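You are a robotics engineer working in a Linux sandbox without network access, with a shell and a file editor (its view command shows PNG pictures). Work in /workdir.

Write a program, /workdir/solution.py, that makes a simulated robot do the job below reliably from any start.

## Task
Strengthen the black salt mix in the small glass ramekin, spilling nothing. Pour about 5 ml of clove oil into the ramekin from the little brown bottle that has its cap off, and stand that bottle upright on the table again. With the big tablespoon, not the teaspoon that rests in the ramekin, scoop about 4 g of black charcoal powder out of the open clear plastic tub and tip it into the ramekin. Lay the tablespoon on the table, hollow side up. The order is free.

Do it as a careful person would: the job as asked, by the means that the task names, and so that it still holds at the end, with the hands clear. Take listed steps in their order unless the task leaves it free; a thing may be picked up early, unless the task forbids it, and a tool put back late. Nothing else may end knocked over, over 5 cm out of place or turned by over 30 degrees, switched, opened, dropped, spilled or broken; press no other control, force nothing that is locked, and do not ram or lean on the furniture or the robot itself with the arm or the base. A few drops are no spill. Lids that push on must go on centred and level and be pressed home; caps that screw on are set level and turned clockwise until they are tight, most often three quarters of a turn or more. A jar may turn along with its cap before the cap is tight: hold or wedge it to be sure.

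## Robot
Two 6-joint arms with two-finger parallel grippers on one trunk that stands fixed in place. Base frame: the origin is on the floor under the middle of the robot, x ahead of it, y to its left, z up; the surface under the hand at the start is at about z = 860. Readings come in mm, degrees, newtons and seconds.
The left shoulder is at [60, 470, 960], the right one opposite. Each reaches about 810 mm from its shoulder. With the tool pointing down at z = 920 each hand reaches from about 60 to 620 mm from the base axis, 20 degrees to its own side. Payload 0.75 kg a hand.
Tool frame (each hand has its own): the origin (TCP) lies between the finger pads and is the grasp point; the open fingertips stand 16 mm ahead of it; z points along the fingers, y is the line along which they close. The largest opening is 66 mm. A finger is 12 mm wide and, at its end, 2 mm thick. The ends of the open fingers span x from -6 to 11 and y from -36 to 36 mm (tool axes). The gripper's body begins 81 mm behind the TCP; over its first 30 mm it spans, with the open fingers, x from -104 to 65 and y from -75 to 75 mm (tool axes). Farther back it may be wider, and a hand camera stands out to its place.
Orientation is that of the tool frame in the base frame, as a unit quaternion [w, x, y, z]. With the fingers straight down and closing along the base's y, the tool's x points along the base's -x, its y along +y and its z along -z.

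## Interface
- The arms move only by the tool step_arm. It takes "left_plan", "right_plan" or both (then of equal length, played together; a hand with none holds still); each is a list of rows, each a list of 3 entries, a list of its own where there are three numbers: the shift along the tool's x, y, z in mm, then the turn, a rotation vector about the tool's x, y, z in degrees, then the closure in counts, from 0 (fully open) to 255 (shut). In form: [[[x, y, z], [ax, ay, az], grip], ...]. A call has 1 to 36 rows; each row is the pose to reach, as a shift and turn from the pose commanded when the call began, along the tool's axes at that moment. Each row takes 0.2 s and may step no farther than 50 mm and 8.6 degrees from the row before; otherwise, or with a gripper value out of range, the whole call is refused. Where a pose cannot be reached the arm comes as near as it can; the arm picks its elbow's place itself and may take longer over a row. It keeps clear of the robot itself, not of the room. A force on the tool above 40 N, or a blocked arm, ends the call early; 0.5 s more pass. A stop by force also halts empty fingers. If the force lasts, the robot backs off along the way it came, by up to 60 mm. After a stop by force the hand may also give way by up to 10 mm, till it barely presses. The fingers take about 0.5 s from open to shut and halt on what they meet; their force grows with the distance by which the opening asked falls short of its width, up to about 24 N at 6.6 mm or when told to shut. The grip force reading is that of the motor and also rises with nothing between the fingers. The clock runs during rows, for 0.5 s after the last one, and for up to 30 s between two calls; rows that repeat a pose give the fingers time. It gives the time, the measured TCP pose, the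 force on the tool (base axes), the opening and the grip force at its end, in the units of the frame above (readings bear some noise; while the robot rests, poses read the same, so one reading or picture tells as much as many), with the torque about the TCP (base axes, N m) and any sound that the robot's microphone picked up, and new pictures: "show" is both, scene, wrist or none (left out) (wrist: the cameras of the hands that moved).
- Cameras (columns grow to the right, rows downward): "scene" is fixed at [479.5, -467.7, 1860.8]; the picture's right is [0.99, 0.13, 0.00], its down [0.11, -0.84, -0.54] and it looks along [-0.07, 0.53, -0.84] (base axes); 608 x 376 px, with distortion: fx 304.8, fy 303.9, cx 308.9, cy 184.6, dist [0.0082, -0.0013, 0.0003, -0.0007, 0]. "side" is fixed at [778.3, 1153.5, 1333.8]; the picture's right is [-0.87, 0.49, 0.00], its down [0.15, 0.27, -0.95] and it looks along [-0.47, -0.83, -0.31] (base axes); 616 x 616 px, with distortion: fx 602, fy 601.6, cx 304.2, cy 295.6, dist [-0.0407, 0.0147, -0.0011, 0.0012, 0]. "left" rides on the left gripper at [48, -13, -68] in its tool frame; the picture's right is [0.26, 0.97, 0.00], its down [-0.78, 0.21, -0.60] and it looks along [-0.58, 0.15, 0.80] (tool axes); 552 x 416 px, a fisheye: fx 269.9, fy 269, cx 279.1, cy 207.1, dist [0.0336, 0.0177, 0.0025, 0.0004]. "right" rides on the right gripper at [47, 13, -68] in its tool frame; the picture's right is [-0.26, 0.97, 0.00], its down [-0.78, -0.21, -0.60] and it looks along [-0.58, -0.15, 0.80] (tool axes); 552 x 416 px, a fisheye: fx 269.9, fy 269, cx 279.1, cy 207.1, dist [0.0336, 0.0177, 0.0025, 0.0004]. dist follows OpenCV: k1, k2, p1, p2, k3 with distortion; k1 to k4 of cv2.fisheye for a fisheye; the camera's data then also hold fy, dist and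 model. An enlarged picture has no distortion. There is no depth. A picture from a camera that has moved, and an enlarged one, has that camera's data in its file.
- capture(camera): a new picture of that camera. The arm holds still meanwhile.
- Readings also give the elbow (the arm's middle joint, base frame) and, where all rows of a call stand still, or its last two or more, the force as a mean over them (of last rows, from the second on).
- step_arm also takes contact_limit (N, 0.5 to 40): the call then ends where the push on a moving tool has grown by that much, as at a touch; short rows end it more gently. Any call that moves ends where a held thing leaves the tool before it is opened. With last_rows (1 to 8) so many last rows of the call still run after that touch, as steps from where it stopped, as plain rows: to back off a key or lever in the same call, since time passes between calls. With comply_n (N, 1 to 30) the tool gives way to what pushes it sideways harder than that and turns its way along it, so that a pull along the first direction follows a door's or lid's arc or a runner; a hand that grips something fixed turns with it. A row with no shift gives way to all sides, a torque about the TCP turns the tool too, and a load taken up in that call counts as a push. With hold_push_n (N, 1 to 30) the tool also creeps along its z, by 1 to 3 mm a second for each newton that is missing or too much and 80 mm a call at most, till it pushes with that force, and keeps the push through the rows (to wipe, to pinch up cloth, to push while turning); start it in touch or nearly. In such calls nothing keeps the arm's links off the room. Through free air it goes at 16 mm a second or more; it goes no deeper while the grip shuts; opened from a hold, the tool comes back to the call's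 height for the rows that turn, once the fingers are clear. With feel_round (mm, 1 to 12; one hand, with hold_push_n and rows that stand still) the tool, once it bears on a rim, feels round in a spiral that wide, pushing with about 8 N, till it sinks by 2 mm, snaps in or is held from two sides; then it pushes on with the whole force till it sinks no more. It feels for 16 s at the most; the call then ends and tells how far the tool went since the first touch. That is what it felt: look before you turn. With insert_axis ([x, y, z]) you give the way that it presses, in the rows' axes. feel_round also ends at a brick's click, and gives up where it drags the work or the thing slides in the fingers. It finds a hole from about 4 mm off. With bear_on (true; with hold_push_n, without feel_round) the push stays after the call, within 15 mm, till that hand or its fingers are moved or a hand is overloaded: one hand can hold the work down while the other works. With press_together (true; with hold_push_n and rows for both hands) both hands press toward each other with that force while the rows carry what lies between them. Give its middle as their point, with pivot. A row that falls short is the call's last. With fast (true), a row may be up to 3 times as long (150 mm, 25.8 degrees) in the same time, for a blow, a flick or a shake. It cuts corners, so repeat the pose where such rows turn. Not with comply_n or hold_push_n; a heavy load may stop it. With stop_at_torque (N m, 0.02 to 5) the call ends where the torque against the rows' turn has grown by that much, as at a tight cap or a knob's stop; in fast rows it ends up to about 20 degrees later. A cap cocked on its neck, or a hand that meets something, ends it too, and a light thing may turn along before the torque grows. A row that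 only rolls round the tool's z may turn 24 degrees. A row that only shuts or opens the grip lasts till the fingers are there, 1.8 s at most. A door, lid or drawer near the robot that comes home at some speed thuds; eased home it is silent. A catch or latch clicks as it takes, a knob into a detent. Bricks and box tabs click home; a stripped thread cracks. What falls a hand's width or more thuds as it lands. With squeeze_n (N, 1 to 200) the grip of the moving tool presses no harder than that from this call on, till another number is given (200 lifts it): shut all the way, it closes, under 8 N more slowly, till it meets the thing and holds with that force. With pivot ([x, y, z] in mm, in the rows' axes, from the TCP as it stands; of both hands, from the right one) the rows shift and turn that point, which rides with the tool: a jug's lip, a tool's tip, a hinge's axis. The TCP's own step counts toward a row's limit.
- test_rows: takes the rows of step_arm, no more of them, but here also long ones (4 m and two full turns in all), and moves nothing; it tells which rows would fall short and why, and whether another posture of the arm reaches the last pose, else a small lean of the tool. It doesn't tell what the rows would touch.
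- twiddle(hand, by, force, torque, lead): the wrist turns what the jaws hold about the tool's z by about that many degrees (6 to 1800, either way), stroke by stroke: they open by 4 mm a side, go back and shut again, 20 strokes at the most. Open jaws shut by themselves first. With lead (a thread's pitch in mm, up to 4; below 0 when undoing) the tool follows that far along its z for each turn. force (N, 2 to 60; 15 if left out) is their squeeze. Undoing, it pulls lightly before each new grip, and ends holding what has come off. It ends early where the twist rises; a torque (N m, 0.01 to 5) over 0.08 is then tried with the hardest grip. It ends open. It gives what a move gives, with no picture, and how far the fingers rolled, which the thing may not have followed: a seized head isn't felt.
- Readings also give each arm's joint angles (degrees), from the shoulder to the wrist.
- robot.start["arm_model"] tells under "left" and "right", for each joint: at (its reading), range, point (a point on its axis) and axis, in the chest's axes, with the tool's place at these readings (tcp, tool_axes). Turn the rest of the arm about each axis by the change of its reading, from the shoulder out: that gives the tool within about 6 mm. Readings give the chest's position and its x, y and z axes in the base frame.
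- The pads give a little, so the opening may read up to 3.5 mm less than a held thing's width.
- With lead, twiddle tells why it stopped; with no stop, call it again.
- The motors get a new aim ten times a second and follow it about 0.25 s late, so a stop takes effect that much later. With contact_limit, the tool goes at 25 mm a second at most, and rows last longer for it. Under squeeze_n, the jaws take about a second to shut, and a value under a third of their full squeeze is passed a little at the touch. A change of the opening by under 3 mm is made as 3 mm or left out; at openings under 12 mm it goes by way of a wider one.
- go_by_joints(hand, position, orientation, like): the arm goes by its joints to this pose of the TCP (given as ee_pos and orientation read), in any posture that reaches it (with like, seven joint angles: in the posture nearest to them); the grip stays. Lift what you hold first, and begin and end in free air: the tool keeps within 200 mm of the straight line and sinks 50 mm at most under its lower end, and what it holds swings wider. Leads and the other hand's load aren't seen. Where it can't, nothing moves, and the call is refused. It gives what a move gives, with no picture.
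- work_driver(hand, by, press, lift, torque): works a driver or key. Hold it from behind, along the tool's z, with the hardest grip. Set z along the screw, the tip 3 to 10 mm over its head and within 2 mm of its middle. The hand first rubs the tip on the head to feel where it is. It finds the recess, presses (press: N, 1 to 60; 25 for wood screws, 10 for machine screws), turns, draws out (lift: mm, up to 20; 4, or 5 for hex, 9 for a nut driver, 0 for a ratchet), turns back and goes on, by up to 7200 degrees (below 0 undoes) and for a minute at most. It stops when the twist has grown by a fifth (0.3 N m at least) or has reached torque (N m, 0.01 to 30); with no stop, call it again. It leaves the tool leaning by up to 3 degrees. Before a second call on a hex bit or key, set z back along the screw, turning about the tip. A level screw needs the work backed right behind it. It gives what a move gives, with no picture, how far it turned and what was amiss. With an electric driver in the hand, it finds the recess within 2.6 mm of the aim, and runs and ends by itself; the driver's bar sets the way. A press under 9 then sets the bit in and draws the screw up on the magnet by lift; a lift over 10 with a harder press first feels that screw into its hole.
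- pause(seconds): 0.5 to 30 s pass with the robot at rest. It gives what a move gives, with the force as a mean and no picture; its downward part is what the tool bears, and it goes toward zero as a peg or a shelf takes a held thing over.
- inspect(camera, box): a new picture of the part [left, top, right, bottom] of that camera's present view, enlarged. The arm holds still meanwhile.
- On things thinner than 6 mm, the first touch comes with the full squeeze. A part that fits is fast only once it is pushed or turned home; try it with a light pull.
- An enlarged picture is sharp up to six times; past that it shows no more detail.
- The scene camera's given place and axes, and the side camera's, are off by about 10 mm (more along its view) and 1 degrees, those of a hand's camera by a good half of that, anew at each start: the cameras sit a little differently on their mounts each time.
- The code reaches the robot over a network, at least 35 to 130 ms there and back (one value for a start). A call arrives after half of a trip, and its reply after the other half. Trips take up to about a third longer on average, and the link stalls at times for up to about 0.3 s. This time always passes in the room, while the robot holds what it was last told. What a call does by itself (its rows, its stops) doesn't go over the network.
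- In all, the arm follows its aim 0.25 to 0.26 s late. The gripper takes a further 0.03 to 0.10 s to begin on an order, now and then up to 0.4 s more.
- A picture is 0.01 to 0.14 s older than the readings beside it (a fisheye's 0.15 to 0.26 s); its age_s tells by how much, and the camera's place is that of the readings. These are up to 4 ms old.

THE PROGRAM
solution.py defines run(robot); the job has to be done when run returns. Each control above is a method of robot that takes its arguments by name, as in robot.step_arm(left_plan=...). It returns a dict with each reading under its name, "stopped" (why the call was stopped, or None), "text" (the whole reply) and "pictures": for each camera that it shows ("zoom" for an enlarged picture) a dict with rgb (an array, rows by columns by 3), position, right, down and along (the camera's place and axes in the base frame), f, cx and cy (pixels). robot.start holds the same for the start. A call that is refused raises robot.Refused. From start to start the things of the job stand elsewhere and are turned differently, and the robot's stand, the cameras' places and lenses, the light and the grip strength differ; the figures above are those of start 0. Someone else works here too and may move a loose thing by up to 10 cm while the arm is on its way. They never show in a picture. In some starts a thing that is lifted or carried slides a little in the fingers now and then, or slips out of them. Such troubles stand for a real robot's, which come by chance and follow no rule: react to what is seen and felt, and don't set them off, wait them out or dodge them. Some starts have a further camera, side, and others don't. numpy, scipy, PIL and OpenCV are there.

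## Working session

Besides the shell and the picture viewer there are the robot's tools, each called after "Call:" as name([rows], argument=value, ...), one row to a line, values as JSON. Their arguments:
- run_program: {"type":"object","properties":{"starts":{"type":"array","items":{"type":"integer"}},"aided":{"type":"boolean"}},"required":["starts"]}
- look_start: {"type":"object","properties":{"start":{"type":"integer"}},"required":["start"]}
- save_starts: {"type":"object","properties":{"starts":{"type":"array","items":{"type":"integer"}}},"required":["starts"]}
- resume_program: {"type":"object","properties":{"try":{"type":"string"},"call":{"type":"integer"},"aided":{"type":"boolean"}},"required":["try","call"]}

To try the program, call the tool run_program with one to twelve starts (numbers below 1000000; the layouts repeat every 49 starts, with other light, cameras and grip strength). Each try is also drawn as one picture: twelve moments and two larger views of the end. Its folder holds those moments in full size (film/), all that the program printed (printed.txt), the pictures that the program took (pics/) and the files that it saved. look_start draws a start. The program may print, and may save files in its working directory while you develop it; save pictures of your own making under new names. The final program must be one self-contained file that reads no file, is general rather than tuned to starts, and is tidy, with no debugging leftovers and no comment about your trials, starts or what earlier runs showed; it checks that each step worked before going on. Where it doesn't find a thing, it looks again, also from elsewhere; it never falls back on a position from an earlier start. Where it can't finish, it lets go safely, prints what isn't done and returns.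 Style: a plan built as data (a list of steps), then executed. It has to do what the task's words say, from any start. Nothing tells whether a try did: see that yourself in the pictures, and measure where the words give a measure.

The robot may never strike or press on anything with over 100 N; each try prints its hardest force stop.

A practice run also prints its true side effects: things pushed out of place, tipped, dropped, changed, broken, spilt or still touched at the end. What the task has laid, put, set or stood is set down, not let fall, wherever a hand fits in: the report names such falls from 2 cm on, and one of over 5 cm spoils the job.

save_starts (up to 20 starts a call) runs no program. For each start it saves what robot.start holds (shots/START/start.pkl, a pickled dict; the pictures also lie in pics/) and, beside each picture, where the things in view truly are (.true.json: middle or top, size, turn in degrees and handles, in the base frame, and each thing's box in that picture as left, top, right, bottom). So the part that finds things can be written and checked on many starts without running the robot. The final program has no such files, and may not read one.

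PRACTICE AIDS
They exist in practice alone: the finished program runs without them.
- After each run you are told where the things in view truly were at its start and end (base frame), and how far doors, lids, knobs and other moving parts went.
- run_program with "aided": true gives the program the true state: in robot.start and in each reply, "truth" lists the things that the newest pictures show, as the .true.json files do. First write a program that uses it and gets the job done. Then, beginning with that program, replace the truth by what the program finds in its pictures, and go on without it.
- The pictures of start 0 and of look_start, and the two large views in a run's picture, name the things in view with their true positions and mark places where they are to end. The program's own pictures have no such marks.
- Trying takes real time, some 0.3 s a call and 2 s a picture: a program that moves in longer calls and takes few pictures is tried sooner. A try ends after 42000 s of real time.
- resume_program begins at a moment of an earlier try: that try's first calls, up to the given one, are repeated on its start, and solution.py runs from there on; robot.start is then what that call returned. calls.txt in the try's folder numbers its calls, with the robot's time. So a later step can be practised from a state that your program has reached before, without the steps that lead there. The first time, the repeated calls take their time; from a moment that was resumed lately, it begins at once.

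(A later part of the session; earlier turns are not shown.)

View /workdir/v/a.jpg

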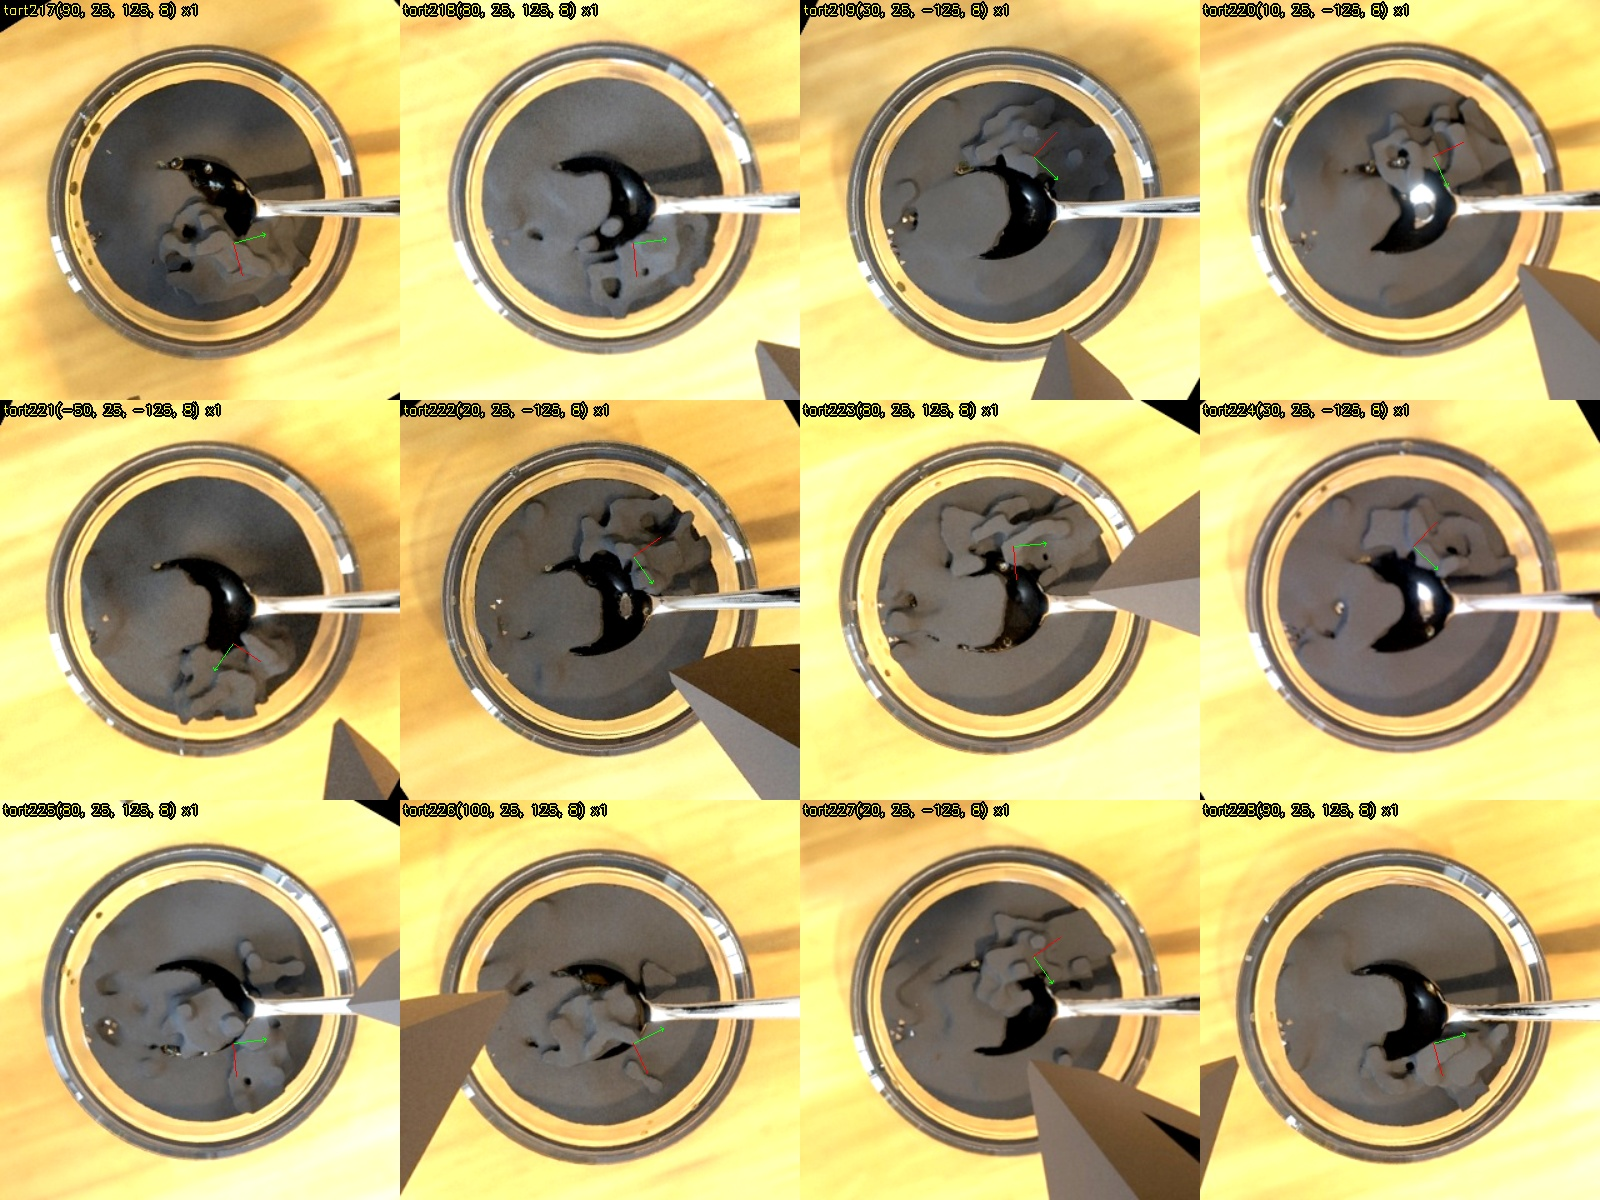

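```bash
cd /workdir; cat src/a_geom.py src/b_arm.py
```

```text
import contextlib
import heapq
import itertools
import re
from collections import Counter, namedtuple

import cv2
import numpy as np
from scipy import ndimage
from scipy.spatial.distance import cdist
from scipy.spatial.transform import Rotation

UP = np.array([0.0, 0.0, 1.0])


# ---------------------------------------------------------------- geometry

def unit(v):
    v = np.asarray(v, float)
    return v / np.linalg.norm(v, axis=-1, keepdims=True)


def turn(vector):
    """Rotation matrix of a rotation vector in degrees."""
    return Rotation.from_rotvec(np.asarray(vector, float), degrees=True).as_matrix()


def turn_vector(matrix):
    return Rotation.from_matrix(matrix).as_rotvec(degrees=True)


def spin(axis, degrees):
    """Rotation matrices about the x (0), y (1) or z (2) axis."""
    a, i, j = np.radians(degrees), (axis + 1) % 3, (axis + 2) % 3
    out = np.zeros(np.shape(a) + (3, 3))
    out[..., axis, axis] = 1
    out[..., i, i] = out[..., j, j] = np.cos(a)
    out[..., j, i] = np.sin(a)
    out[..., i, j] = -out[..., j, i]
    return out


def angle(y, x):
    return np.degrees(np.arctan2(y, x))


def pose(axes=None, origin=(0, 0, 0)):
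    out = np.zeros(np.shape(origin)[:-1] + (4, 4))
    out[..., :3, :3] = np.eye(3) if axes is None else axes
    out[..., :3, 3] = origin
    out[..., 3, 3] = 1
    return out


def inverse(t):
    return pose(t[:3, :3].T, -t[:3, :3].T @ t[:3, 3])


def apply(t, points):
    """Points moved by one pose, or a list of points moved by each of many poses."""
    return np.asarray(points, float) @ np.swapaxes(t[..., :3, :3], -1, -2) + (t[:3, 3] if t.ndim == 2 else t[..., None, :3, 3])


def shifted(t, shift):
    return pose(None, shift) @ t


def turned_about(t, vector, point):
    r = turn(vector)
    return pose(r, point - r @ point) @ t


def blend(a, b, share):
    r = a[:3, :3] @ turn(share * turn_vector(a[:3, :3].T @ b[:3, :3]))
    return pose(r, a[:3, 3] + share * (b[:3, 3] - a[:3, 3]))


def gap(a, b):
    """Distance in mm and angle in degrees between two poses."""
    return (np.linalg.norm(a[:3, 3] - b[:3, 3]),
            np.linalg.norm(turn_vector(a[:3, :3].T @ b[:3, :3])))


def level(heading):
    return np.array([np.cos(np.radians(heading)), np.sin(np.radians(heading)), 0.0])


def heading_of(v):
    return angle(v[1], v[0])


def wrap(degrees):
    return (degrees + 180.0) % 360.0 - 180.0


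def tool_axes(heading, pitch, roll=0.0):
    """Fingers point along heading, pitch degrees below level; roll 0 has the camera underneath."""
    return spin(2, heading) @ spin(1, 90 + pitch) @ spin(2, roll)


# ---------------------------------------------------------------- cameras

COVER_CELL = 4


class View:
    """A picture with its lens and the pose of its camera."""

    def __init__(self, picture):
        self.rgb = np.asarray(picture["rgb"], np.uint8)
        self.height, self.width = self.rgb.shape[:2]
        self.focal = np.array([picture["f"], picture.get("fy", picture["f"])], float)
        self.centre = np.array([picture["cx"], picture["cy"]], float)
        self.model = picture.get("model")
        self.dist = np.asarray(picture.get("dist", np.zeros(5)), float)
        u, _, vt = np.linalg.svd(np.column_stack([picture[k] for k in ("right", "down", "along")]))
        self.pose = pose(u @ vt, picture["position"])
        self.free = np.full((self.height // COVER_CELL + 1, self.width // COVER_CELL + 1), np.inf)

    def lens(self, local):
        """Pixels of points given in the camera's own axes."""
        x, y, z = local[..., 0], local[..., 1], local[..., 2]
        k = self.dist
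        if self.model == "fisheye":
            r = np.hypot(x, y) + 1e-9
            a = np.arctan2(r, z)
            s = a * a
            scale = a * (1 + s * (k[0] + s * (k[1] + s * (k[2] + s * k[3])))) / r
            x, y = x * scale, y * scale
        else:
            z = np.maximum(z, 0.3 * np.hypot(x, y) + 1e-6)
            x, y = x / z, y / z
            if self.model == "radial":
                s = np.minimum(x * x + y * y, 2.0)
                scale = 1 + s * (k[0] + s * (k[1] + s * k[4]))
                x, y = (x * scale + 2 * k[2] * x * y + k[3] * (s + 2 * x * x),
                        y * scale + 2 * k[3] * x * y + k[2] * (s + 2 * y * y))
        return np.stack([x, y], -1) * self.focal + self.centre

    def pixels(self, points):
        return self.lens(apply(inverse(self.pose), points))

    def rays(self, pixels):
        pixels = np.asarray(pixels, float)
        m = (pixels - self.centre) / self.focal
        if self.model == "fisheye":
            r = np.linalg.norm(m, axis=-1, keepdims=True) + 1e-9
            table = np.linspace(0, 1.6, 400)
            bent = table * np.polyval(np.r_[self.dist[3::-1], 1.0], table ** 2)
            a = np.interp(r, bent, table)
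            local = np.concatenate([m / r * np.sin(a), np.cos(a)], -1)
        else:
            if self.model == "radial":
                m = cv2.undistortPoints(m.reshape(-1, 1, 2), np.eye(3), self.dist).reshape(m.shape)
            local = unit(np.concatenate([m, np.ones_like(m[..., :1])], -1))
        return local @ self.pose[:3, :3].T

    def on_plane(self, pixels, z):
        rays = self.rays(pixels)
        return self.pose[:3, 3] + rays * (z - self.pose[2, 3]) / rays[..., 2:]

    def inside(self, pixels, margin=0):
        u, v = pixels[..., 0], pixels[..., 1]
        return (u >= margin) & (v >= margin) & (u <= self.width - 1 - margin) & (v <= self.height - 1 - margin)

    def cover(self, centres, radii):
        """Notes how far the camera sees in each direction before one of these balls is in the way."""
        away = centres - self.pose[:3, 3]
        far = np.linalg.norm(away, axis=1)
        keep = far > radii + 15
        rays = self.rays((np.indices(self.free.shape)[::-1].transpose(1, 2, 0) + 0.5) * COVER_CELL)
        hit = rays @ away[keep].T > np.sqrt(far[keep] ** 2 - (radii[keep] + 1) ** 2)
        self.free = np.minimum(self.free, np.where(hit, far[keep], np.inf).min(-1))

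    def sees(self, points):
        """Pixels of points, and which of them lie in the picture uncovered."""
        pixels = self.pixels(points)
        cell = (np.clip(pixels, 0, [self.width - 1, self.height - 1]) / COVER_CELL).astype(int)
        far = np.linalg.norm(points - self.pose[:3, 3], axis=-1)
        return pixels, self.inside(pixels, 3) & (far < self.free[cell[..., 1], cell[..., 0]])


# ---------------------------------------------------------------- kinematics

class Kinematics:
    """Closed-form model of one arm, with its measures taken from the robot's own description."""

    def __init__(self, start, side):
        model = start["arm_model"][side]
        points = np.array(model["point"]) + start["chest position"]
        self.shoulder = points[1]
        self.upper = np.linalg.norm(points[3] - points[1])
        self.fore = np.linalg.norm(points[5] - points[3])
        self.hand = np.linalg.norm(np.array(model["tcp"]) + start["chest position"] - points[5])
        mirror, upper = np.sign(model["axis"][0][2]), points[3] - points[1]
        self.lean = angle(upper[2], upper @ level(mirror * model["at"][0])) + model["at"][1]
        self.signs = np.array([mirror, 1, 1, 1, mirror, 1, mirror])
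        self.limits = np.array(model["range"], float)

    def chain(self, joints):
        """The elbow's place and the tool's pose, for one set of joint angles or many."""
        q = np.asarray(joints) * self.signs
        base = spin(2, q[..., 0])
        elbow = self.shoulder + self.upper * (base @ spin(1, q[..., 1] - self.lean))[..., 0]
        fore = base @ spin(1, q[..., 1] + q[..., 3])
        axes = fore @ spin(2, q[..., 4]) @ spin(1, q[..., 5]) @ spin(2, q[..., 6])
        return elbow, pose(axes, elbow + self.fore * fore[..., 2] + self.hand * axes[..., 2])

    def forward(self, joints):
        return self.chain(joints)[1]

    def solve(self, target, bent=1, roll=None):
        """Joint angles for tool poses, the wrist bent one way (1) or the other (-1), or with a given forearm roll."""
        w = target[..., :3, 3] - self.hand * target[..., :3, 2] - self.shoulder
        far = np.linalg.norm(w, axis=-1)
        bend = np.arccos(np.clip((far ** 2 - self.upper ** 2 - self.fore ** 2) / (2 * self.upper * self.fore), -1, 1))
        rise = np.arcsin(w[..., 2] / far) + np.arctan2(self.fore * np.sin(bend), self.upper + self.fore * np.cos(bend))
        yaw, slope, lift = angle(w[..., 1], w[..., 0]), 90 + np.degrees(bend - rise), self.lean - np.degrees(rise)
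        m = spin(1, -slope) @ spin(2, -yaw) @ target[..., :3, :3]
        roll = angle(bent * m[..., 1, 2], bent * m[..., 0, 2]) if roll is None else roll * self.signs[4]
        m = spin(2, -roll) @ m
        pitch = angle(m[..., 0, 2], m[..., 2, 2])
        m = spin(1, -pitch) @ m
        twist = angle(m[..., 1, 0] - m[..., 0, 1], m[..., 0, 0] + m[..., 1, 1])
        return self.signs * np.stack([yaw, lift, 0 * yaw, slope - lift, roll, pitch, twist], -1)


# ---------------------------------------------------------------- arms

TABLE = 860.0
STRETCHED = 44.0


class Trouble(Exception):
    """A step did not work."""


# The hand as balls (x, y, z, radius) in the tool's axes; a finger's y counts from its pad.
FINGER = np.array([(2, 1, 11.5, 5), (0, 4, 0, 9), (-9, 9, -15, 9), (6, 9, -15, 9), (-14, 13, -30, 11), (8, 13, -30, 11),
                   (-19, 17, -47, 14), (16, 17, -47, 14), (0, 15, -65, 22)])
PALM = np.array([(x, y, -88, 17) for x in (-20, 7) for y in range(-63, 64, 21)]
                + [(33, 17, -84, 18), (49, 17, -83, 18), (-12, 0, -118, 34), (-58, 0, -118, 30), (-96, 0, -118, 32)], float)
WRIST = np.array([(0, 0, -155, 43), (0, 0, -195, 46)], float)


class Link:
    """The robot and its newest readings."""

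    def __init__(self, robot):
        self.robot, self.reply = robot, robot.start


class Arm:
    """Moves one arm through true poses, allowing for its joints' offsets, sag and friction."""

    def __init__(self, link, side):
        self.link, self.robot, self.side = link, link.robot, side
        self.kin = Kinematics(self.robot.start, side)
        self.outward = np.sign(self.kin.shoulder[1])
        self.offsets = np.zeros(7)
        self.base = np.eye(4)
        self.mount = np.eye(4)
        self.sense = np.zeros(7)
        self.learnt = {-1: np.zeros(7), 1: np.zeros(7)}
        self.command = self.holding_command()
        self.grip, self.load = 0, ()
        self.lens = self.robot.start["pictures"][side]
        self.seat = inverse(self.read_pose()) @ View(self.lens).pose

    def reading(self, name):
        return np.array(self.link.reply[f"{self.side}_{name}"], float)

    @property
    def joints(self):
        return self.reading("joint angles")

    @property
    def pose(self):
        return self.correction(self.joints) @ self.read_pose()

    @property
    def camera(self):
        """The pose of the hand's camera in the tool's axes."""
        return self.seat @ self.mount

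    def read_pose(self):
        return pose(Rotation.from_quat(np.roll(self.reading("orientation"), -1)).as_matrix(), self.reading("ee_pos"))

    def forward(self, joints):
        return self.base @ self.kin.forward(joints + self.offsets)

    def correction(self, joints):
        return self.forward(joints) @ inverse(self.kin.forward(joints))

    def solve(self, target, bent=1):
        """Joint readings that put the tool at true poses."""
        return self.kin.solve(inverse(self.base) @ target, bent) - self.offsets

    def room(self, q):
        """Degrees left to the nearest joint limit or to the stretched elbow."""
        room = np.minimum(q - self.kin.limits[:, 0], self.kin.limits[:, 1] - q)
        return np.minimum(np.delete(room, 2, -1).min(-1) - 3, q[..., 3] - 24)

    def follow(self, target, near):
        """Joint readings next to given ones; a nearly straight wrist gives up some yaw rather than spin round."""
        options = [near + wrap(self.solve(target, bent) - near) for bent in (1, -1)]
        q = min(options, key=lambda option: abs(option[4] - near[4]))
        most = 1.0 + 0.12 * q[5] ** 2
        if abs(q[4] - near[4]) > most:
            roll = near[4] + np.clip(q[4] - near[4], -most, most) + self.offsets[4]
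            local = aim = inverse(self.base) @ target
            for _ in range(5):
                q = self.kin.solve(aim, roll=roll)
                aim = shifted(aim, 0.7 * (local - self.kin.forward(q))[:3, 3])
            q = near + wrap(q - self.offsets - near)
        return q

    def hand(self, load):
        finger = FINGER + [0, self.reading("width") / 2, 0, 0]
        return np.vstack([np.reshape(load, (-1, 4)), finger, finger * [1, -1, 1, 1], PALM * [1, -self.outward, 1, 1], WRIST])

    def balls(self, q, load=()):
        """Centres and radii of balls that fill the load, the hand and the arm at these joint readings."""
        hand = self.hand(load)
        elbow, tool = self.kin.chain(q + self.offsets)
        elbow, wrist = elbow[..., None, :], apply(tool, [(0, 0, -self.kin.hand)])
        share = np.linspace(1 / 7, 1, 7)[:, None]
        corner = wrist + 1.2 * (elbow - wrist)
        centres = [apply(tool, hand[:, :3]), wrist + share * (corner - wrist), corner + share * (self.kin.shoulder - corner)]
        return apply(self.base, np.concatenate(centres, -2)), np.r_[hand[:, 3], [42] * 7, [50] * 7]

    def droop(self, q, sense):
        """By how much each joint rests off its command after moving in the given sense."""
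        kin, t = self.kin, self.kin.forward(q)
        out = level(q[0] * kin.signs[0])
        wrist = t[:3, 3] - kin.hand * t[:3, 2] - kin.shoulder
        elbow = kin.upper * np.cos(np.radians(q[1] - kin.lean))
        fore = unit(wrist - elbow * out + kin.upper * np.sin(np.radians(q[1] - kin.lean)) * UP)
        hand = np.cross(UP, 0.88 * t[:3, 2] - 0.09 * t[:3, 0])
        hand_out = hand @ np.cross(UP, out)
        load_shoulder = 0.00917 * elbow + 0.0125 * wrist @ out + hand_out
        load_elbow = 0.0125 * (wrist @ out - elbow) + hand_out
        hinge = np.cross(fore, t[:3, 2])
        sag = np.array([0, 0.2 + 0.16 * load_shoulder, 0, 0.085 * load_elbow, 0.48 * hand @ fore * kin.signs[4],
                        0.38 * hand @ hinge / (np.linalg.norm(hinge) + 1e-6), 0])
        friction = np.array([0.17, 0.48 + 0.088 * abs(load_shoulder), 0, 0.45, 0.23, 0.26, 0.28])
        return sag - sense * friction + ((1 + sense) * self.learnt[1] + (1 - sense) * self.learnt[-1]) / 2

    def line(self, targets, step=25.0, degrees=7.0, since=None):
        """Joint readings along straight stretches through the target poses."""
        rows = [self.joints if since is None else since]
        a = self.forward(rows[0])
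        for b in targets:
            far, swung = gap(a, b)
            count = int(max(far / step, swung / degrees, 1) + 0.9)
            for i in range(count):
                rows.append(self.follow(blend(a, b, (i + 1) / count), rows[-1]))
                if self.room(rows[-1]) < -2:
                    raise Trouble(f"the {self.side} arm cannot reach a pose on its way")
            a = b
        return rows[1:]

    def holding_command(self):
        return self.kin.forward(self.joints - self.droop(self.joints, np.zeros(7)))

    def play(self, rows, **options):
        """Runs through joint readings, one a row, leading each joint by its sag and friction."""
        aims, rest, sense, travelled = [], self.joints, self.sense.copy(), np.zeros(7)
        for q in rows:
            moving = np.abs(q - rest) > np.where(np.sign(q - rest) == sense, 0.0, 0.09)
            travelled = np.where(moving & (np.sign(q - rest) != sense), 0, travelled) + moving * np.abs(q - rest)
            sense = np.where(moving, np.sign(q - rest), sense)
            rest = np.where(moving, q, rest)
            aims.append(self.kin.forward(np.clip(rest - self.droop(rest, sense), *self.kin.limits.T)))
        self.send(aims, **options)
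        self.sense = sense
        miss = self.joints - rest
        for way in (-1, 1):
            learn = (sense == way) & (travelled > 0.05) & (np.abs(miss).max() < 1.0)
            self.learnt[way] = np.clip(self.learnt[way] + 0.5 * np.clip(miss, -0.5, 0.5) * learn, -0.8, 0.8)

    def in_steps(self, aims):
        """The aims with enough others between them for each to fit in a row."""
        steps = []
        for a, b in zip([self.command, *aims], aims):
            count = int(max(np.divide(gap(a, b), (45, 8.3)))) + 1
            steps += [blend(a, b, (i + 1) / count) for i in range(count)]
        return steps

    def send(self, aims, **options):
        """Commands poses in turn. While it gains ground, it goes on after a row that fell short,
        and after a stop by force with the elbow nearly straight, where the joints' friction alone reads that high."""
        stalls = 0
        while aims := self.in_steps(aims):
            rows = inverse(self.command) @ np.array(aims[:36])
            plan = [[row[:3, 3].tolist(), turn_vector(row[:3, :3]).tolist(), self.grip] for row in rows]
            reply = self.link.reply = self.robot.step_arm(**{self.side + "_plan": plan}, **options)
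            self.command, done = aims[len(rows) - 1], len(rows)
            short = next((value for name, value in reply.items() if "out of reach" in name), None)
            if hitch := reply["stopped"] or short:
                self.retake_command()
                row = re.search(r"row (\d+)", hitch)
                done = max(int(row[1]) - 2, 0) if row else 0
                stalls += not done
                if stalls > 2 or not (hitch is short or ("40 N" in hitch and self.joints[3] < STRETCHED)):
                    raise Trouble(f"the {self.side} arm stopped: {hitch}")
            aims = aims[done:]

    def retake_command(self):
        """After a stop the robot has changed the commanded pose; a move on the spot makes it a known one again."""
        self.sense, self.command = np.zeros(7), self.holding_command()
        with contextlib.suppress(self.robot.Refused):
            self.link.reply = self.robot.go_by_joints(
                hand=self.side, position=self.command[:3, 3].tolist(), like=self.joints.tolist(),
                orientation=np.roll(Rotation.from_matrix(self.command[:3, :3]).as_quat(), 1).tolist())

    def move(self, *targets, step=25.0, degrees=7.0, **options):
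        self.play(self.line(targets, step, degrees), **options)

    def ease(self, target):
        """Comes to rest at a pose, ever more slowly."""
        start = self.pose
        far = max(gap(start, target)[0], 1.0)
        self.move(*[blend(target, start, left / far) for left in (16, 10, 6, 3, 1, 0) if left < far], step=12)
        self.rest()

    def settle(self, target):
        """Eases to a pose and then corrects what the joints' friction leaves of the way."""
        self.ease(target)
        for _ in range(7):
            if gap(self.pose, target)[0] > 1.2:
                self.move(target)
                self.rest()

    def rest(self):
        """Takes the lead off the joints, so that friction holds them still."""
        self.sense = np.zeros(7)
        self.send([self.holding_command()])

    def swing(self, goal, since=None, step=40.0, degrees=7.5):
        """Joint readings along a straight line in joint space."""
        since = self.joints if since is None else since
        probes = [self.kin.forward(since + (goal - since) * s) for s in np.linspace(0, 1, 9)]
        far, swung = np.max([gap(a, b) for a, b in zip(probes, probes[1:])], 0) * 8
        count = int(max(far / step, swung / degrees, np.abs(goal - since).max() / 10)) + 1
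        return [since + (goal - since) * (i + 1) / count for i in range(count)]

    def open_to(self, width, **options):
        self.grip = int(np.clip(round(255 * (1 - width / 66.0)), 0, 255))
        self.send([self.command] * 3, **options)

    def view(self, picture):
        """A picture of this hand's camera, placed where the camera truly is."""
        view = View(picture)
        view.arm, view.joints, view.read = self, self.joints, view.pose
        view.pose = self.correction(view.joints) @ view.read @ self.mount
        return view

    def look(self):
        return self.view(self.robot.capture(camera=self.side)["pictures"][self.side])

    def outlook(self):
        """The camera's present field of view, without taking a picture."""
        view = self.view(self.lens)
        view.pose = self.pose @ self.camera
        return view


class FixedCamera:
    """The scene camera, with the same ways of looking as a hand's."""

    def __init__(self, robot, name):
        self.robot, self.side = robot, name
        self.mount = np.eye(4)

    def correction(self, joints):
        return np.eye(4)

    def view(self, picture):
        view = View(picture)
        view.arm, view.joints, view.read = self, None, view.pose
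        view.pose = view.read @ self.mount
        return view

    def look(self):
        return self.view(self.robot.capture(camera=self.side)["pictures"][self.side])

    def outlook(self):
        return self.view(self.robot.start["pictures"][self.side])
```

```bash
cd /workdir; cat src/c_calib.py src/d_shapes.py; sed -n 1,213p src/e_vision.py
```

```text
# ---------------------------------------------------------------- self-calibration on the table's grain

def table_grid(near, far, aside, cell):
    return np.stack(np.meshgrid(np.arange(near, far, cell), np.arange(-aside, aside, cell), [TABLE], indexing="ij"), -1)[:, :, 0]


GRAIN_CELL = 1.5
GRAIN_GRID = table_grid(200, 830, 560, GRAIN_CELL)


def blur(image, sigma):
    return cv2.GaussianBlur(image, (0, 0), sigma)


def sample(image, pixels):
    """The image's values at pixel places of any shape."""
    flat = np.asarray(pixels, np.float32).reshape(-1, 2)
    padded = np.concatenate([flat, np.zeros((-len(flat) % 512, 2), np.float32)]).reshape(-1, 512, 2)
    out = cv2.remap(image, padded, None, cv2.INTER_LINEAR, borderMode=cv2.BORDER_REPLICATE)
    return out.reshape(-1, *image.shape[2:])[:len(flat)].reshape(*np.shape(pixels)[:-1], *image.shape[2:])


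def grain(view):
    """The wood's grain in a view, laid flat on the table, and where it shows."""
    pixels = view.pixels(GRAIN_GRID)
    flat = sample(view.rgb.astype(np.float32), pixels)
    away = GRAIN_GRID - view.pose[:3, 3]
    coarse = (away ** 2).sum(-1) / np.abs(away[..., 2]) / view.focal[0]
    wood = (flat[..., 0] > 0.6 * np.percentile(view.rgb[..., 0], 85)) & (flat[..., 0] - flat[..., 2] > 25)
    wood &= view.inside(pixels, 2) & (coarse < 3.2)
    wood = cv2.erode(wood.astype(np.uint8), np.ones((5, 5))).astype(np.float32)
    shade = (flat[..., 1] + flat[..., 2]) * wood
    fine = (blur(shade, 0.7) / (blur(wood, 0.7) + 1e-3) - blur(shade, 4) / (blur(wood, 4) + 1e-3)) * wood
    return fine / np.sqrt(blur(fine * fine, 8) / (blur(wood, 8) + 1e-3) + 4), wood


def match_grain(first, second, search, half=16):
    """Pairs of table points at which two flattened views show the same grain."""
    covers = [cv2.blur(mask, (2 * half, 2 * half))[half:-half:half, half:-half:half] for _, mask in (first, second)]
    places = half * (1 + np.argwhere((covers[0] > 0.85) & (covers[1] > 0.7)))
    padded, found = np.pad(second[0], search), []
    for i, j in places[::1 + len(places) // 120]:
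        score = cv2.matchTemplate(padded[i - half:i + half + 2 * search, j - half:j + half + 2 * search],
                                  first[0][i - half:i + half, j - half:j + half], cv2.TM_CCORR_NORMED)
        _, best, _, (x, y) = cv2.minMaxLoc(score)
        if best < 0.55 or min(x, y) == 0 or max(x, y) == 2 * search:
            continue
        c = score[y - 1:y + 2, x - 1:x + 2].astype(float)
        cross = (c[2, 2] + c[0, 0] - c[2, 0] - c[0, 2]) / 4
        curve = np.array([[c[2, 1] + c[0, 1] - 2 * best, cross], [cross, c[1, 2] + c[1, 0] - 2 * best]])
        fine = np.clip(np.linalg.pinv(-curve) @ [c[2, 1] - c[0, 1], c[1, 2] - c[1, 0]] / 2, -1, 1)
        found.append([i, j, i + y - search + fine[0], j + x - search + fine[1]])
    if len(found) < 12:
        return None
    found = np.array(found) - 0.5
    _, agree = cv2.findHomography(found[:, :2], found[:, 2:], cv2.RANSAC, 2.0 if search > 8 else 1.0)
    if agree is None or agree.sum() < 12 or agree.mean() < 0.3:
        return None
    found = found[agree[:, 0] > 0]
    return [GRAIN_GRID[0, 0] + GRAIN_CELL * np.pad(part, ((0, 0), (0, 1))) for part in (found[:, :2], found[:, 2:])]


def nudge(values):
    return pose(turn(values[:3]), values[3:6])


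def landing(camera, rays):
    """Where rays given in a camera's axes meet the table."""
    rays = rays @ camera[:3, :3].T
    return (camera[:2, 3] + rays[:, :2] * (TABLE - camera[2, 3]) / rays[:, 2:]).ravel()


class Calibration:
    """Finds the joints' offsets and the cameras' true mounts that make all views agree on the table's grain."""

    ARM_SPREAD = [0.7, 0.4, 0.4, 3, 1.5, 2] + [1, 1, 1, 5, 5, 9] + [0.4, 0.4, 3, 3, 3]
    FIXED_SPREAD = [1.5, 1.5, 1.5, 10, 10, 18]
    VIEW_SPREAD = np.array([0.04, 0.04, 0.04, 0.25, 0.25, 0.25])

    def __init__(self, arms, fixed):
        self.arms, self.fixed = arms, fixed
        self.spread = np.array(self.ARM_SPREAD * len(arms) + self.FIXED_SPREAD)
        self.values = np.zeros(len(self.spread))

    def install(self, values, views=()):
        """Sets the arms and cameras by these values and returns the poses that they give to the views."""
        parts = np.split(values, len(self.ARM_SPREAD) * np.arange(1, len(self.arms) + 1))
        for arm, p in zip(self.arms, parts):
            arm.offsets = np.insert(p[:6], 2, 0.0)
            arm.mount = nudge(p[6:12])
            arm.base = turned_about(pose(None, p[14:17]), [p[12], p[13], 0], arm.kin.shoulder)
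        self.fixed.mount = nudge(parts[-1])
        return [view.arm.correction(view.joints) @ view.read @ view.arm.mount for view in views]

    @staticmethod
    def link(views, search):
        grains = [grain(view) for view in views]
        masks = np.array([mask[::6, ::6].ravel() for _, mask in grains])
        overlap = masks @ masks.T * (1 - np.eye(len(views)))
        links = []
        for pair in sorted({tuple(sorted((i, j))) for i in range(len(views)) for j in np.argsort(-overlap[i])[:9] if i != j}):
            points = match_grain(grains[pair[0]], grains[pair[1]], search)
            if points is not None:
                links.append([(i, apply(inverse(views[i].pose), p)) for i, p in zip(pair, points)])
        return links

    def improve(self, views, links, slack, soft):
        """One robust Gauss-Newton step on the values and on each view's own slack."""
        count, misses = len(views), []
        normal, pull = np.zeros((6 * count, 6 * count)), np.zeros(6 * count)
        probes = [nudge(1e-3 * e) for e in np.eye(6)]
        for ends in links:
            spots = [landing(views[i].pose, rays) for i, rays in ends]
            slopes = np.stack([sign * (landing(views[i].pose @ probe, rays) - spot) * 1e3
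                               for (i, rays), spot, sign in zip(ends, spots, (1, -1)) for probe in probes], 1)
            miss = spots[0] - spots[1]
            misses.append(np.hypot(miss[::2], miss[1::2]))
            weight = 1 / (1 + (np.repeat(misses[-1], 2) / soft) ** 2)
            columns = np.concatenate([6 * i + np.arange(6) for i, _ in ends])
            normal[np.ix_(columns, columns)] += slopes.T @ (slopes * weight[:, None])
            pull[columns] += slopes.T @ (miss * weight)
        backs = np.array([inverse(t) for t in self.install(self.values, views)])
        moves = [backs @ self.install(self.values + 1e-3 * e, views) for e in np.eye(len(self.values))]
        chain = np.column_stack([np.c_[turn_vector(m[:, :3, :3]), m[:, :3, 3]].ravel() * 1e3 for m in moves] + [np.eye(6 * count)])
        stray = np.mean((slack / self.VIEW_SPREAD) ** 2, 1, keepdims=True)
        prior = np.r_[1 / self.spread ** 2, (1 / self.VIEW_SPREAD ** 2 / (1 + stray / 3)).ravel()]
        step = np.linalg.solve(chain.T @ normal @ chain + np.diag(prior), chain.T @ pull + prior * np.r_[self.values, slack.ravel()])
        self.values -= step[:len(self.values)]
        slack -= step[len(self.values):].reshape(-1, 6)
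        for view, t, own in zip(views, self.install(self.values, views), slack):
            view.pose = t @ nudge(own)
        return np.median(np.concatenate(misses))

    def fit(self, views):
        """Returns the median miss in mm and the views that fit the others."""
        slack = np.zeros((len(views), 6))
        for search, soft in ((40, 4.0), (16, 1.5), (5, 0.7)):
            links = self.link(views, search)
            if not links:
                raise Trouble("the cameras do not agree on the table")
            for scale in (8, 3, 1, 1, 1, 1):
                miss = self.improve(views, links, slack, soft * scale)
        tied = {i for ends in links for i, _ in ends}
        return miss, [v for i, v in enumerate(views) if i in tied and np.abs(slack[i] / self.VIEW_SPREAD).max() < 10]


def enlarge(view, point, radius):
    """A new, enlarged picture of what lies within the radius of a point, by a camera that has not moved since."""
    ring = np.linspace(0, 2 * np.pi, 12)
    towards = unit(point - view.pose[:3, 3])
    across = unit(np.cross(towards, view.pose[:3, 1]))
    pixels = view.pixels(point + radius * (np.outer(np.cos(ring), across) + np.outer(np.sin(ring), np.cross(towards, across))))
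    low = np.clip(np.floor(pixels.min(0)), 0, [view.width - 30, view.height - 30])
    high = np.clip(np.ceil(pixels.max(0)), low + 30, [view.width, view.height])
    reply = view.arm.robot.inspect(camera=view.arm.side, box=[int(v) for v in (*low, *high)])
    return view.arm.view(reply["pictures"]["zoom"])


SURVEY = [  # x, y towards the arm's own side, height over the table, heading towards the middle, pitch, roll
    (330, 350, 290, 0, 97, 0),
    (390, 200, 280, 15, 91, 0),
    (380, 60, 250, 30, 78, 0),
    (390, 90, 190, -25, 72, 0),
    (470, 110, 200, 100, 68, 15),
    (520, 290, 210, 115, 76, 0),
    (440, 190, 190, 35, 48, 125),
    (420, 210, 190, 35, 58, -130),
]


def survey_pose(arm, x, y, height, heading, pitch, roll):
    return pose(tool_axes(-arm.outward * heading, pitch, -arm.outward * roll), [x, arm.outward * y, TABLE + height])


# ---------------------------------------------------------------- shapes, each a list of convex pieces

def circle(radius, z, count=32):
    a = np.linspace(0, 2 * np.pi, count, endpoint=False)
    return np.column_stack([radius * np.cos(a), radius * np.sin(a), np.full(count, float(z))])


def lofted(sections):
    return [np.vstack(pair) for pair in zip(sections, sections[1:])]


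def spoon_section(along, half_width, top, depth):
    a = np.linspace(0, np.pi, 9)
    return np.column_stack([np.full(9, along), half_width * np.cos(a), top - depth * np.sin(a)])


# The tablespoon as it lies on the table, x towards its tip: place, half width, height of the top, depth.
SPOON_PROFILE = np.array([
    (-99.5, 4.8, 2.4, 2), (-96, 6.1, 2.2, 2), (-84, 6.1, 2.0, 2), (-70, 5.9, 2.9, 2), (-55, 5.5, 5.0, 2.2),
    (-35, 4.7, 8.5, 2.3), (-15, 3.8, 12.0, 2.4), (5, 3.0, 15.6, 2.5), (17, 2.6, 17.5, 2.5), (25, 2.7, 18.1, 2.5),
    (31, 3.1, 17.5, 2.5), (36, 4.0, 15.6, 2.5), (38, 7.8, 14.8, 4.5), (42, 13.2, 14.2, 8), (48, 17.8, 13.7, 10.8),
    (56, 20.6, 13.4, 12.7), (65, 21.2, 13.3, 13.3), (75, 19.7, 13.5, 12.6), (85, 16.0, 13.9, 10.3),
    (93, 11.3, 14.4, 7.2), (97, 7.8, 14.7, 4.8), (99.5, 4.5, 15.0, 2)])
SPOON = lofted([spoon_section(*row) for row in SPOON_PROFILE])
SPOON_TIP = np.array([99.5, 0.0, 15.0])
SPOON_BOWL = np.array([67.0, 0.0, 13.5])
SPOON_LIES = [np.eye(4)] + [pose(spin(0, side * 15), [0, side * 2.6, 1]) for side in (-1, 1)]

BOTTLE_RADIUS, BOTTLE_HEIGHT = 13.0, 60.0
BOTTLE = [np.vstack([circle(11.5, 0), circle(13, 2), circle(13, 37), circle(7.7, 43.5)]),
          np.vstack([circle(7.7, 43), circle(7.7, 59.7)])]

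RAMEKIN_RADIUS, RAMEKIN_HEIGHT = 43.0, 38.0
RAMEKIN = [np.vstack([circle(37, 0, 48), circle(40.5, 4, 48), circle(43, 33, 48), circle(42.7, 37.5, 48)])]

# The teaspoon's handle, x outwards from the ramekin's middle, in the same terms as the tablespoon.
TEASPOON_PROFILE = np.array([(14, 2.2, 34, 2), (29, 2.4, 39, 2), (44, 3.0, 43, 2), (58, 3.6, 46.5, 2), (72, 4.2, 50.5, 2),
                             (87, 4.7, 56, 2), (102, 4.6, 63, 2)])
TEASPOON = lofted([spoon_section(*row) for row in TEASPOON_PROFILE[2:]])

TUB_RADIUS, TUB_HEIGHT, TUB_RING_HEIGHT = 46.3, 84.0, 70.0
TUB_RING = lofted([np.array([(43.6, 0, 68.6), (46.3, 0, 68.6), (46.3, 0, 71.4), (43.6, 0, 71.4)]) @ turn([0, 0, a]).T
                   for a in range(0, 361, 10)])


def placed(x, y, heading=0.0):
    return pose(turn([0, 0, heading]), [x, y, TABLE])


# ---------------------------------------------------------------- finding things

def fill(mask, pixels):
    cv2.fillConvexPoly(mask, cv2.convexHull(np.round(np.clip(pixels, -4000, 4000) * 8).astype(np.int32)), 1, shift=3)


def outline(view, shape, place, spacing):
    """Points of a shape that lie on its silhouette in a view, with the outward normals in the picture."""
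    mask = np.zeros((view.height, view.width), np.uint8)
    points, normals = [], []
    corners = np.split(view.pixels(apply(place, np.vstack(shape))), np.cumsum([len(piece) for piece in shape])[:-1])
    for piece, pixels in zip(shape, corners):
        fill(mask, pixels)
        a = cv2.convexHull(pixels.astype(np.float32), returnPoints=False)[:, 0]
        b = np.roll(a, -1)
        lengths = np.linalg.norm(piece[b] - piece[a], axis=1) + 1e-9
        ends = np.cumsum(lengths)
        stations = np.arange(spacing / 2, ends[-1], spacing)
        k = np.searchsorted(ends, stations)
        points.append(piece[b[k]] + (piece[a[k]] - piece[b[k]]) * ((ends[k] - stations) / lengths[k])[:, None])
        normals.append(unit((pixels[b[k]] - pixels[a[k]])[:, ::-1] * [1, -1] + 1e-9))
    points, normals = np.vstack(points), np.vstack(normals)
    pixels, keep = view.sees(apply(place, points))
    keep &= sample(mask, pixels + 1.6 * normals) == 0
    return points[keep], normals[keep]


def edge_profiles(view, shape, place, frame, reach, steps):
    """How much the picture looks like a thing's edge along each normal of its outline, and how a move shifts that."""
    points, normals = outline(view, shape, place, 3.0)
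    if len(points) < 8:
        return None
    points = apply(place, points)
    pixels = view.pixels(points)
    scale = view.focal[0] / np.linalg.norm(points.mean(0) - view.pose[:3, 3])
    pitch = 2 * reach * scale / (steps - 1)
    span = max(pitch, 0.8, 0.5 * scale)
    image = blur(view.rgb.astype(np.float32), 0.6 * span)
    line = pixels[:, None] + normals[:, None] * ((np.arange(steps) - steps // 2) * pitch)[:, None]
    out, aside = normals[:, None] * span, normals[:, None, ::-1] * [1, -1] * max(scale, 1.0)
    change = sum(sample(image, line + out + k * aside) - sample(image, line - out + k * aside) for k in (-1, 0, 1)) / 3
    if shape is TUB_RING:
        strength = np.maximum(-change[..., 2], 0)
    else:
        strength = np.maximum(change[..., 0] - change[..., 2], 0) + 0.25 * np.linalg.norm(change, axis=-1)
    response = strength / (20 + 0.7 * ndimage.maximum_filter1d(strength, int(4 * span / pitch) | 1, axis=1)
                           + 0.3 * strength.max(1, keepdims=True))
    local = apply(inverse(frame), points)
    slopes = np.stack([((view.pixels(apply(frame @ nudge(0.01 * e), local)) - pixels) * normals).sum(1)
                       for e in np.eye(6)], 1) * 100 / pitch
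    return response, slopes, np.full(len(points), min(scale, 3.0))


def fit_shape(views, shape, guess, spread, about=None, reaches=(9.0, 3.0, 1.5)):
    """The pose near a guess at which a shape's outline lies on the pictures' edges, and the share of it that does.

    spread gives the likely turn and shift from the guess, in the axes of the frame `about`.
    """
    about = guess if about is None else about
    spread = np.asarray(spread, float)
    random = np.random.default_rng(0)
    best, width, steps, support = np.zeros(6), spread.copy(), 41, 0.0
    for reach in reaches:
        frame = about @ nudge(best)
        parts = [edge_profiles(view, shape, frame @ inverse(about) @ guess, frame, reach, steps) for view in views]
        parts = [part for part in parts if part is not None]
        if not parts:
            return guess, 0.0
        response, slopes, weight = (np.concatenate(group) for group in zip(*parts))
        response = np.pad(response.astype(np.float32), ((0, 0), (1, 1)))
        rows = np.arange(len(response), dtype=np.float32)
        mean, scatter = np.zeros(6), np.diag(width)
        for count, smooth in ((1500, 1.5), (500, 1.0), (400, 0.7), (300, 0.3), (300, 0.3), (300, 0.3)):
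            trials = np.vstack([mean, mean + random.standard_normal((count, len(scatter))) @ scatter])
            columns = (trials @ slopes.T + steps // 2 + 1).astype(np.float32)
            values = cv2.remap(ndimage.gaussian_filter1d(response, smooth, axis=1), columns,
                               np.tile(rows, (len(trials), 1)), cv2.INTER_LINEAR) @ weight / weight.sum()
            order = np.argsort(0.002 * (((best + trials) / (spread + 1e-9)) ** 2).sum(1) - values)[:25]
            mean, support = trials[order[0]], values[order[0]]
            scatter = (trials[order] - mean) / 5
        best = best + mean
        width = np.minimum(spread, 0.25 * reach / np.sqrt(np.mean((slopes * 2 * reach / steps) ** 2, 0) + 1e-9) / 2)
    return about @ nudge(best) @ inverse(about) @ guess, float(support)


PLAN_CELL = 3.0
PLAN_GRID = table_grid(130, 900, 720, PLAN_CELL)
ROOM_GRID = table_grid(130, 1250, 1100, 10.0)


def traits(view):
    """For each pixel, how far it is unlike wood, dark, a thin white line, and glaring."""
    rgb = view.rgb.astype(np.float32)
    bright = np.percentile(rgb[..., 0], 85)
    warmth = rgb[..., 0] - rgb[..., 2]
    usual = np.median(warmth[rgb[..., 0] > 0.75 * bright])
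    size = int(np.clip(view.focal[0] * 9 / (view.pose[2, 3] - TABLE), 5, 31)) | 1
    line = cv2.morphologyEx(rgb[..., 2], cv2.MORPH_TOPHAT, np.ones((size, size)))
    return np.clip(np.dstack([(0.8 - warmth / max(usual, 60)) / 0.35, (0.6 - rgb[..., 0] / bright) / 0.2,
                              (line - 15) / 35, (rgb[..., 0] / bright - 0.72) / 0.12]), 0, 1).astype(np.float32)


class Plan:
    """What several views agree on in level slices over the table."""

    def __init__(self, views, corners=None):
        self.views = [(view, traits(view)) for view in views]
        self.on_top = corners is None or inset(PLAN_GRID, corners) > 12
        self.slices = {}

    def at(self, height):
        if height not in self.slices:
            total, count = 0.0, 0.15
            for view, image in self.views:
                pixels, seen = view.sees(PLAN_GRID + height * UP)
                total, count = total + sample(image, pixels) * seen[..., None], count + seen[..., None]
            self.slices[height] = ((total / count) ** 2).astype(np.float32)
        return self.slices[height]

    def ring(self, trait, height, inner, outer):
        half = int(outer / PLAN_CELL) + 1
        radius = np.hypot(*np.mgrid[-half:half + 1, -half:half + 1]) * PLAN_CELL
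        kernel = ((radius >= inner) & (radius <= outer)).astype(np.float32)
        return cv2.filter2D(self.at(height)[..., trait], -1, kernel / kernel.sum())

    def probe(self, height, offsets, beyond):
        image = np.where(self.on_top, self.at(height)[..., 0], np.float32(beyond))
        return sum(cv2.warpAffine(image, np.array([[1, 0, -y / PLAN_CELL], [0, 1, -x / PLAN_CELL]]), image.shape[::-1])
                   for x, y in offsets) / len(offsets)

    def tub(self):
        return self.ring(2, 70, 43.2, 46.7) * (0.3 + self.ring(1, 14, 0, 28))

    def ramekin(self):
        clear = (1 - self.ring(0, 14, 52, 62)) * (1 - self.ring(1, 80, 0, 25))
        return self.ring(1, 14, 12, 33) * clear - 2 * self.ring(2, 70, 43.2, 46.7)

    def bottle(self):
        body = np.minimum(self.ring(0, 14, 0, 9), self.ring(1, 42, 0, 6)) * self.ring(1, 54, 0, 4)
        return body * (1 - self.ring(0, 54, 15, 21)) * (1 - self.ring(1, 14, 21, 27))

    def spoon(self):
        scores = []
        for heading in range(0, 360, 4):
            def part(height, points, beyond=0.0):
                return self.probe(height, np.array(points) @ turn([0, 0, heading])[:2, :2].T, beyond)

            handle = np.minimum(part(3, [(-88, 0), (-72, 0), (-56, 0)]), 0.2 + part(14, [(-15, 0), (0, 0), (15, 0)]))
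            beside = np.maximum(*[part(3, [(-80, y), (-50, y), (-20, y), (10, y)]) for y in (-16, 16)])
            bowl = part(14, [(50, 0), (66, 12), (66, -12), (86, 0)], 0.7)
            scores.append(np.maximum(handle - beside, 0) * bowl * (1 - part(14, [(66, 34), (66, -34), (113, 0)])))
        return scores

    def candidates(self, name):
        """Places on the table that look like a thing, with their scores, the best first."""
        score = np.reshape(getattr(self, name)(), (-1, *PLAN_GRID.shape[:2])) * self.on_top
        highest = ndimage.maximum_filter(score, (len(score) // 2 | 1, 15, 15), mode="wrap")
        peaks = sorted(map(tuple, np.argwhere((score == highest) & (score > max(0.02, 0.3 * score.max())))), key=lambda k: -score[k])
        return [(placed(*PLAN_GRID[k[1:]][:2], 360 * k[0] / len(score)), score[k]) for k in peaks]

    def handle_headings(self, middle, line):
        """The likeliest headings of a handle that sticks out of a vessel along a line, which is given for heading 0."""
        headings = np.arange(0, 360, 2)
        points = middle + line @ spin(2, -headings)
        total, count = 0.0, 0.3
        for view, image in self.views:
            pixels, seen = view.sees(points)
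            total, count = total + sample(image[..., 0], pixels) * seen, count + seen
        score = ndimage.white_tophat((total / count).mean(1), 11, mode="wrap")
        peaks = np.flatnonzero(score == ndimage.maximum_filter1d(score, 9, mode="wrap"))
        return headings[peaks[np.argsort(-score[peaks])[:3]]]

    def bare(self):
        """The share of the views that show bare wood at each place."""
        wood, count = 0.0, 1.0
        for view, image in self.views:
            pixels, seen = view.sees(ROOM_GRID)
            unlike, dark, _, _ = np.moveaxis(sample(image, pixels), -1, 0)
            wood, count = wood + (1 - unlike) * (1 - dark) * seen, count + seen
        return wood / count

    def table(self):
        """The corners of the table's top."""
        parts, count = ndimage.label(ndimage.binary_opening(self.bare() > 0.35, iterations=2))
        if not count:
            raise Trouble("the table is not to be seen")
        top = ROOM_GRID[parts == 1 + np.argmax(np.bincount(parts.ravel())[1:])]
        return cv2.boxPoints(cv2.minAreaRect(top[:, :2].astype(np.float32)))

    def heights(self, corners):
        """How high things may stand wherever the views agree that something hides the table."""
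        tops = np.zeros(ROOM_GRID.shape[:2])
        for height, top in ((10, 50), (50, 90), (90, 300)):
            total, count = 0.0, 0.5
            for view, image in self.views:
                pixels, seen = view.sees(ROOM_GRID + height * UP)
                unlike, _, _, glare = np.moveaxis(sample(image, pixels), -1, 0)
                eye = view.pose[:3, 3]
                seen &= inset(eye + (ROOM_GRID - eye) * (eye[2] - TABLE) / max(eye[2] - TABLE - height, 1), corners) > 15
                total, count = total + unlike * (1 - glare) * seen, count + seen
            borne = ndimage.binary_dilation(tops > 0, iterations=3) | (height < 20)
            tops[(total / count > 0.7) & borne & (inset(ROOM_GRID, corners) > 10)] = top
        return tops


def inset(points, corners):
    """How far points lie inside a convex outline."""
    inward = unit(np.roll(corners, -1, 0) - corners)[:, ::-1] * [-1, 1]
    inward *= np.sign(inward[0] @ (corners[2] - corners[0]))
    return ((points[..., None, :2] - corners) * inward).sum(-1).min(-1)
```

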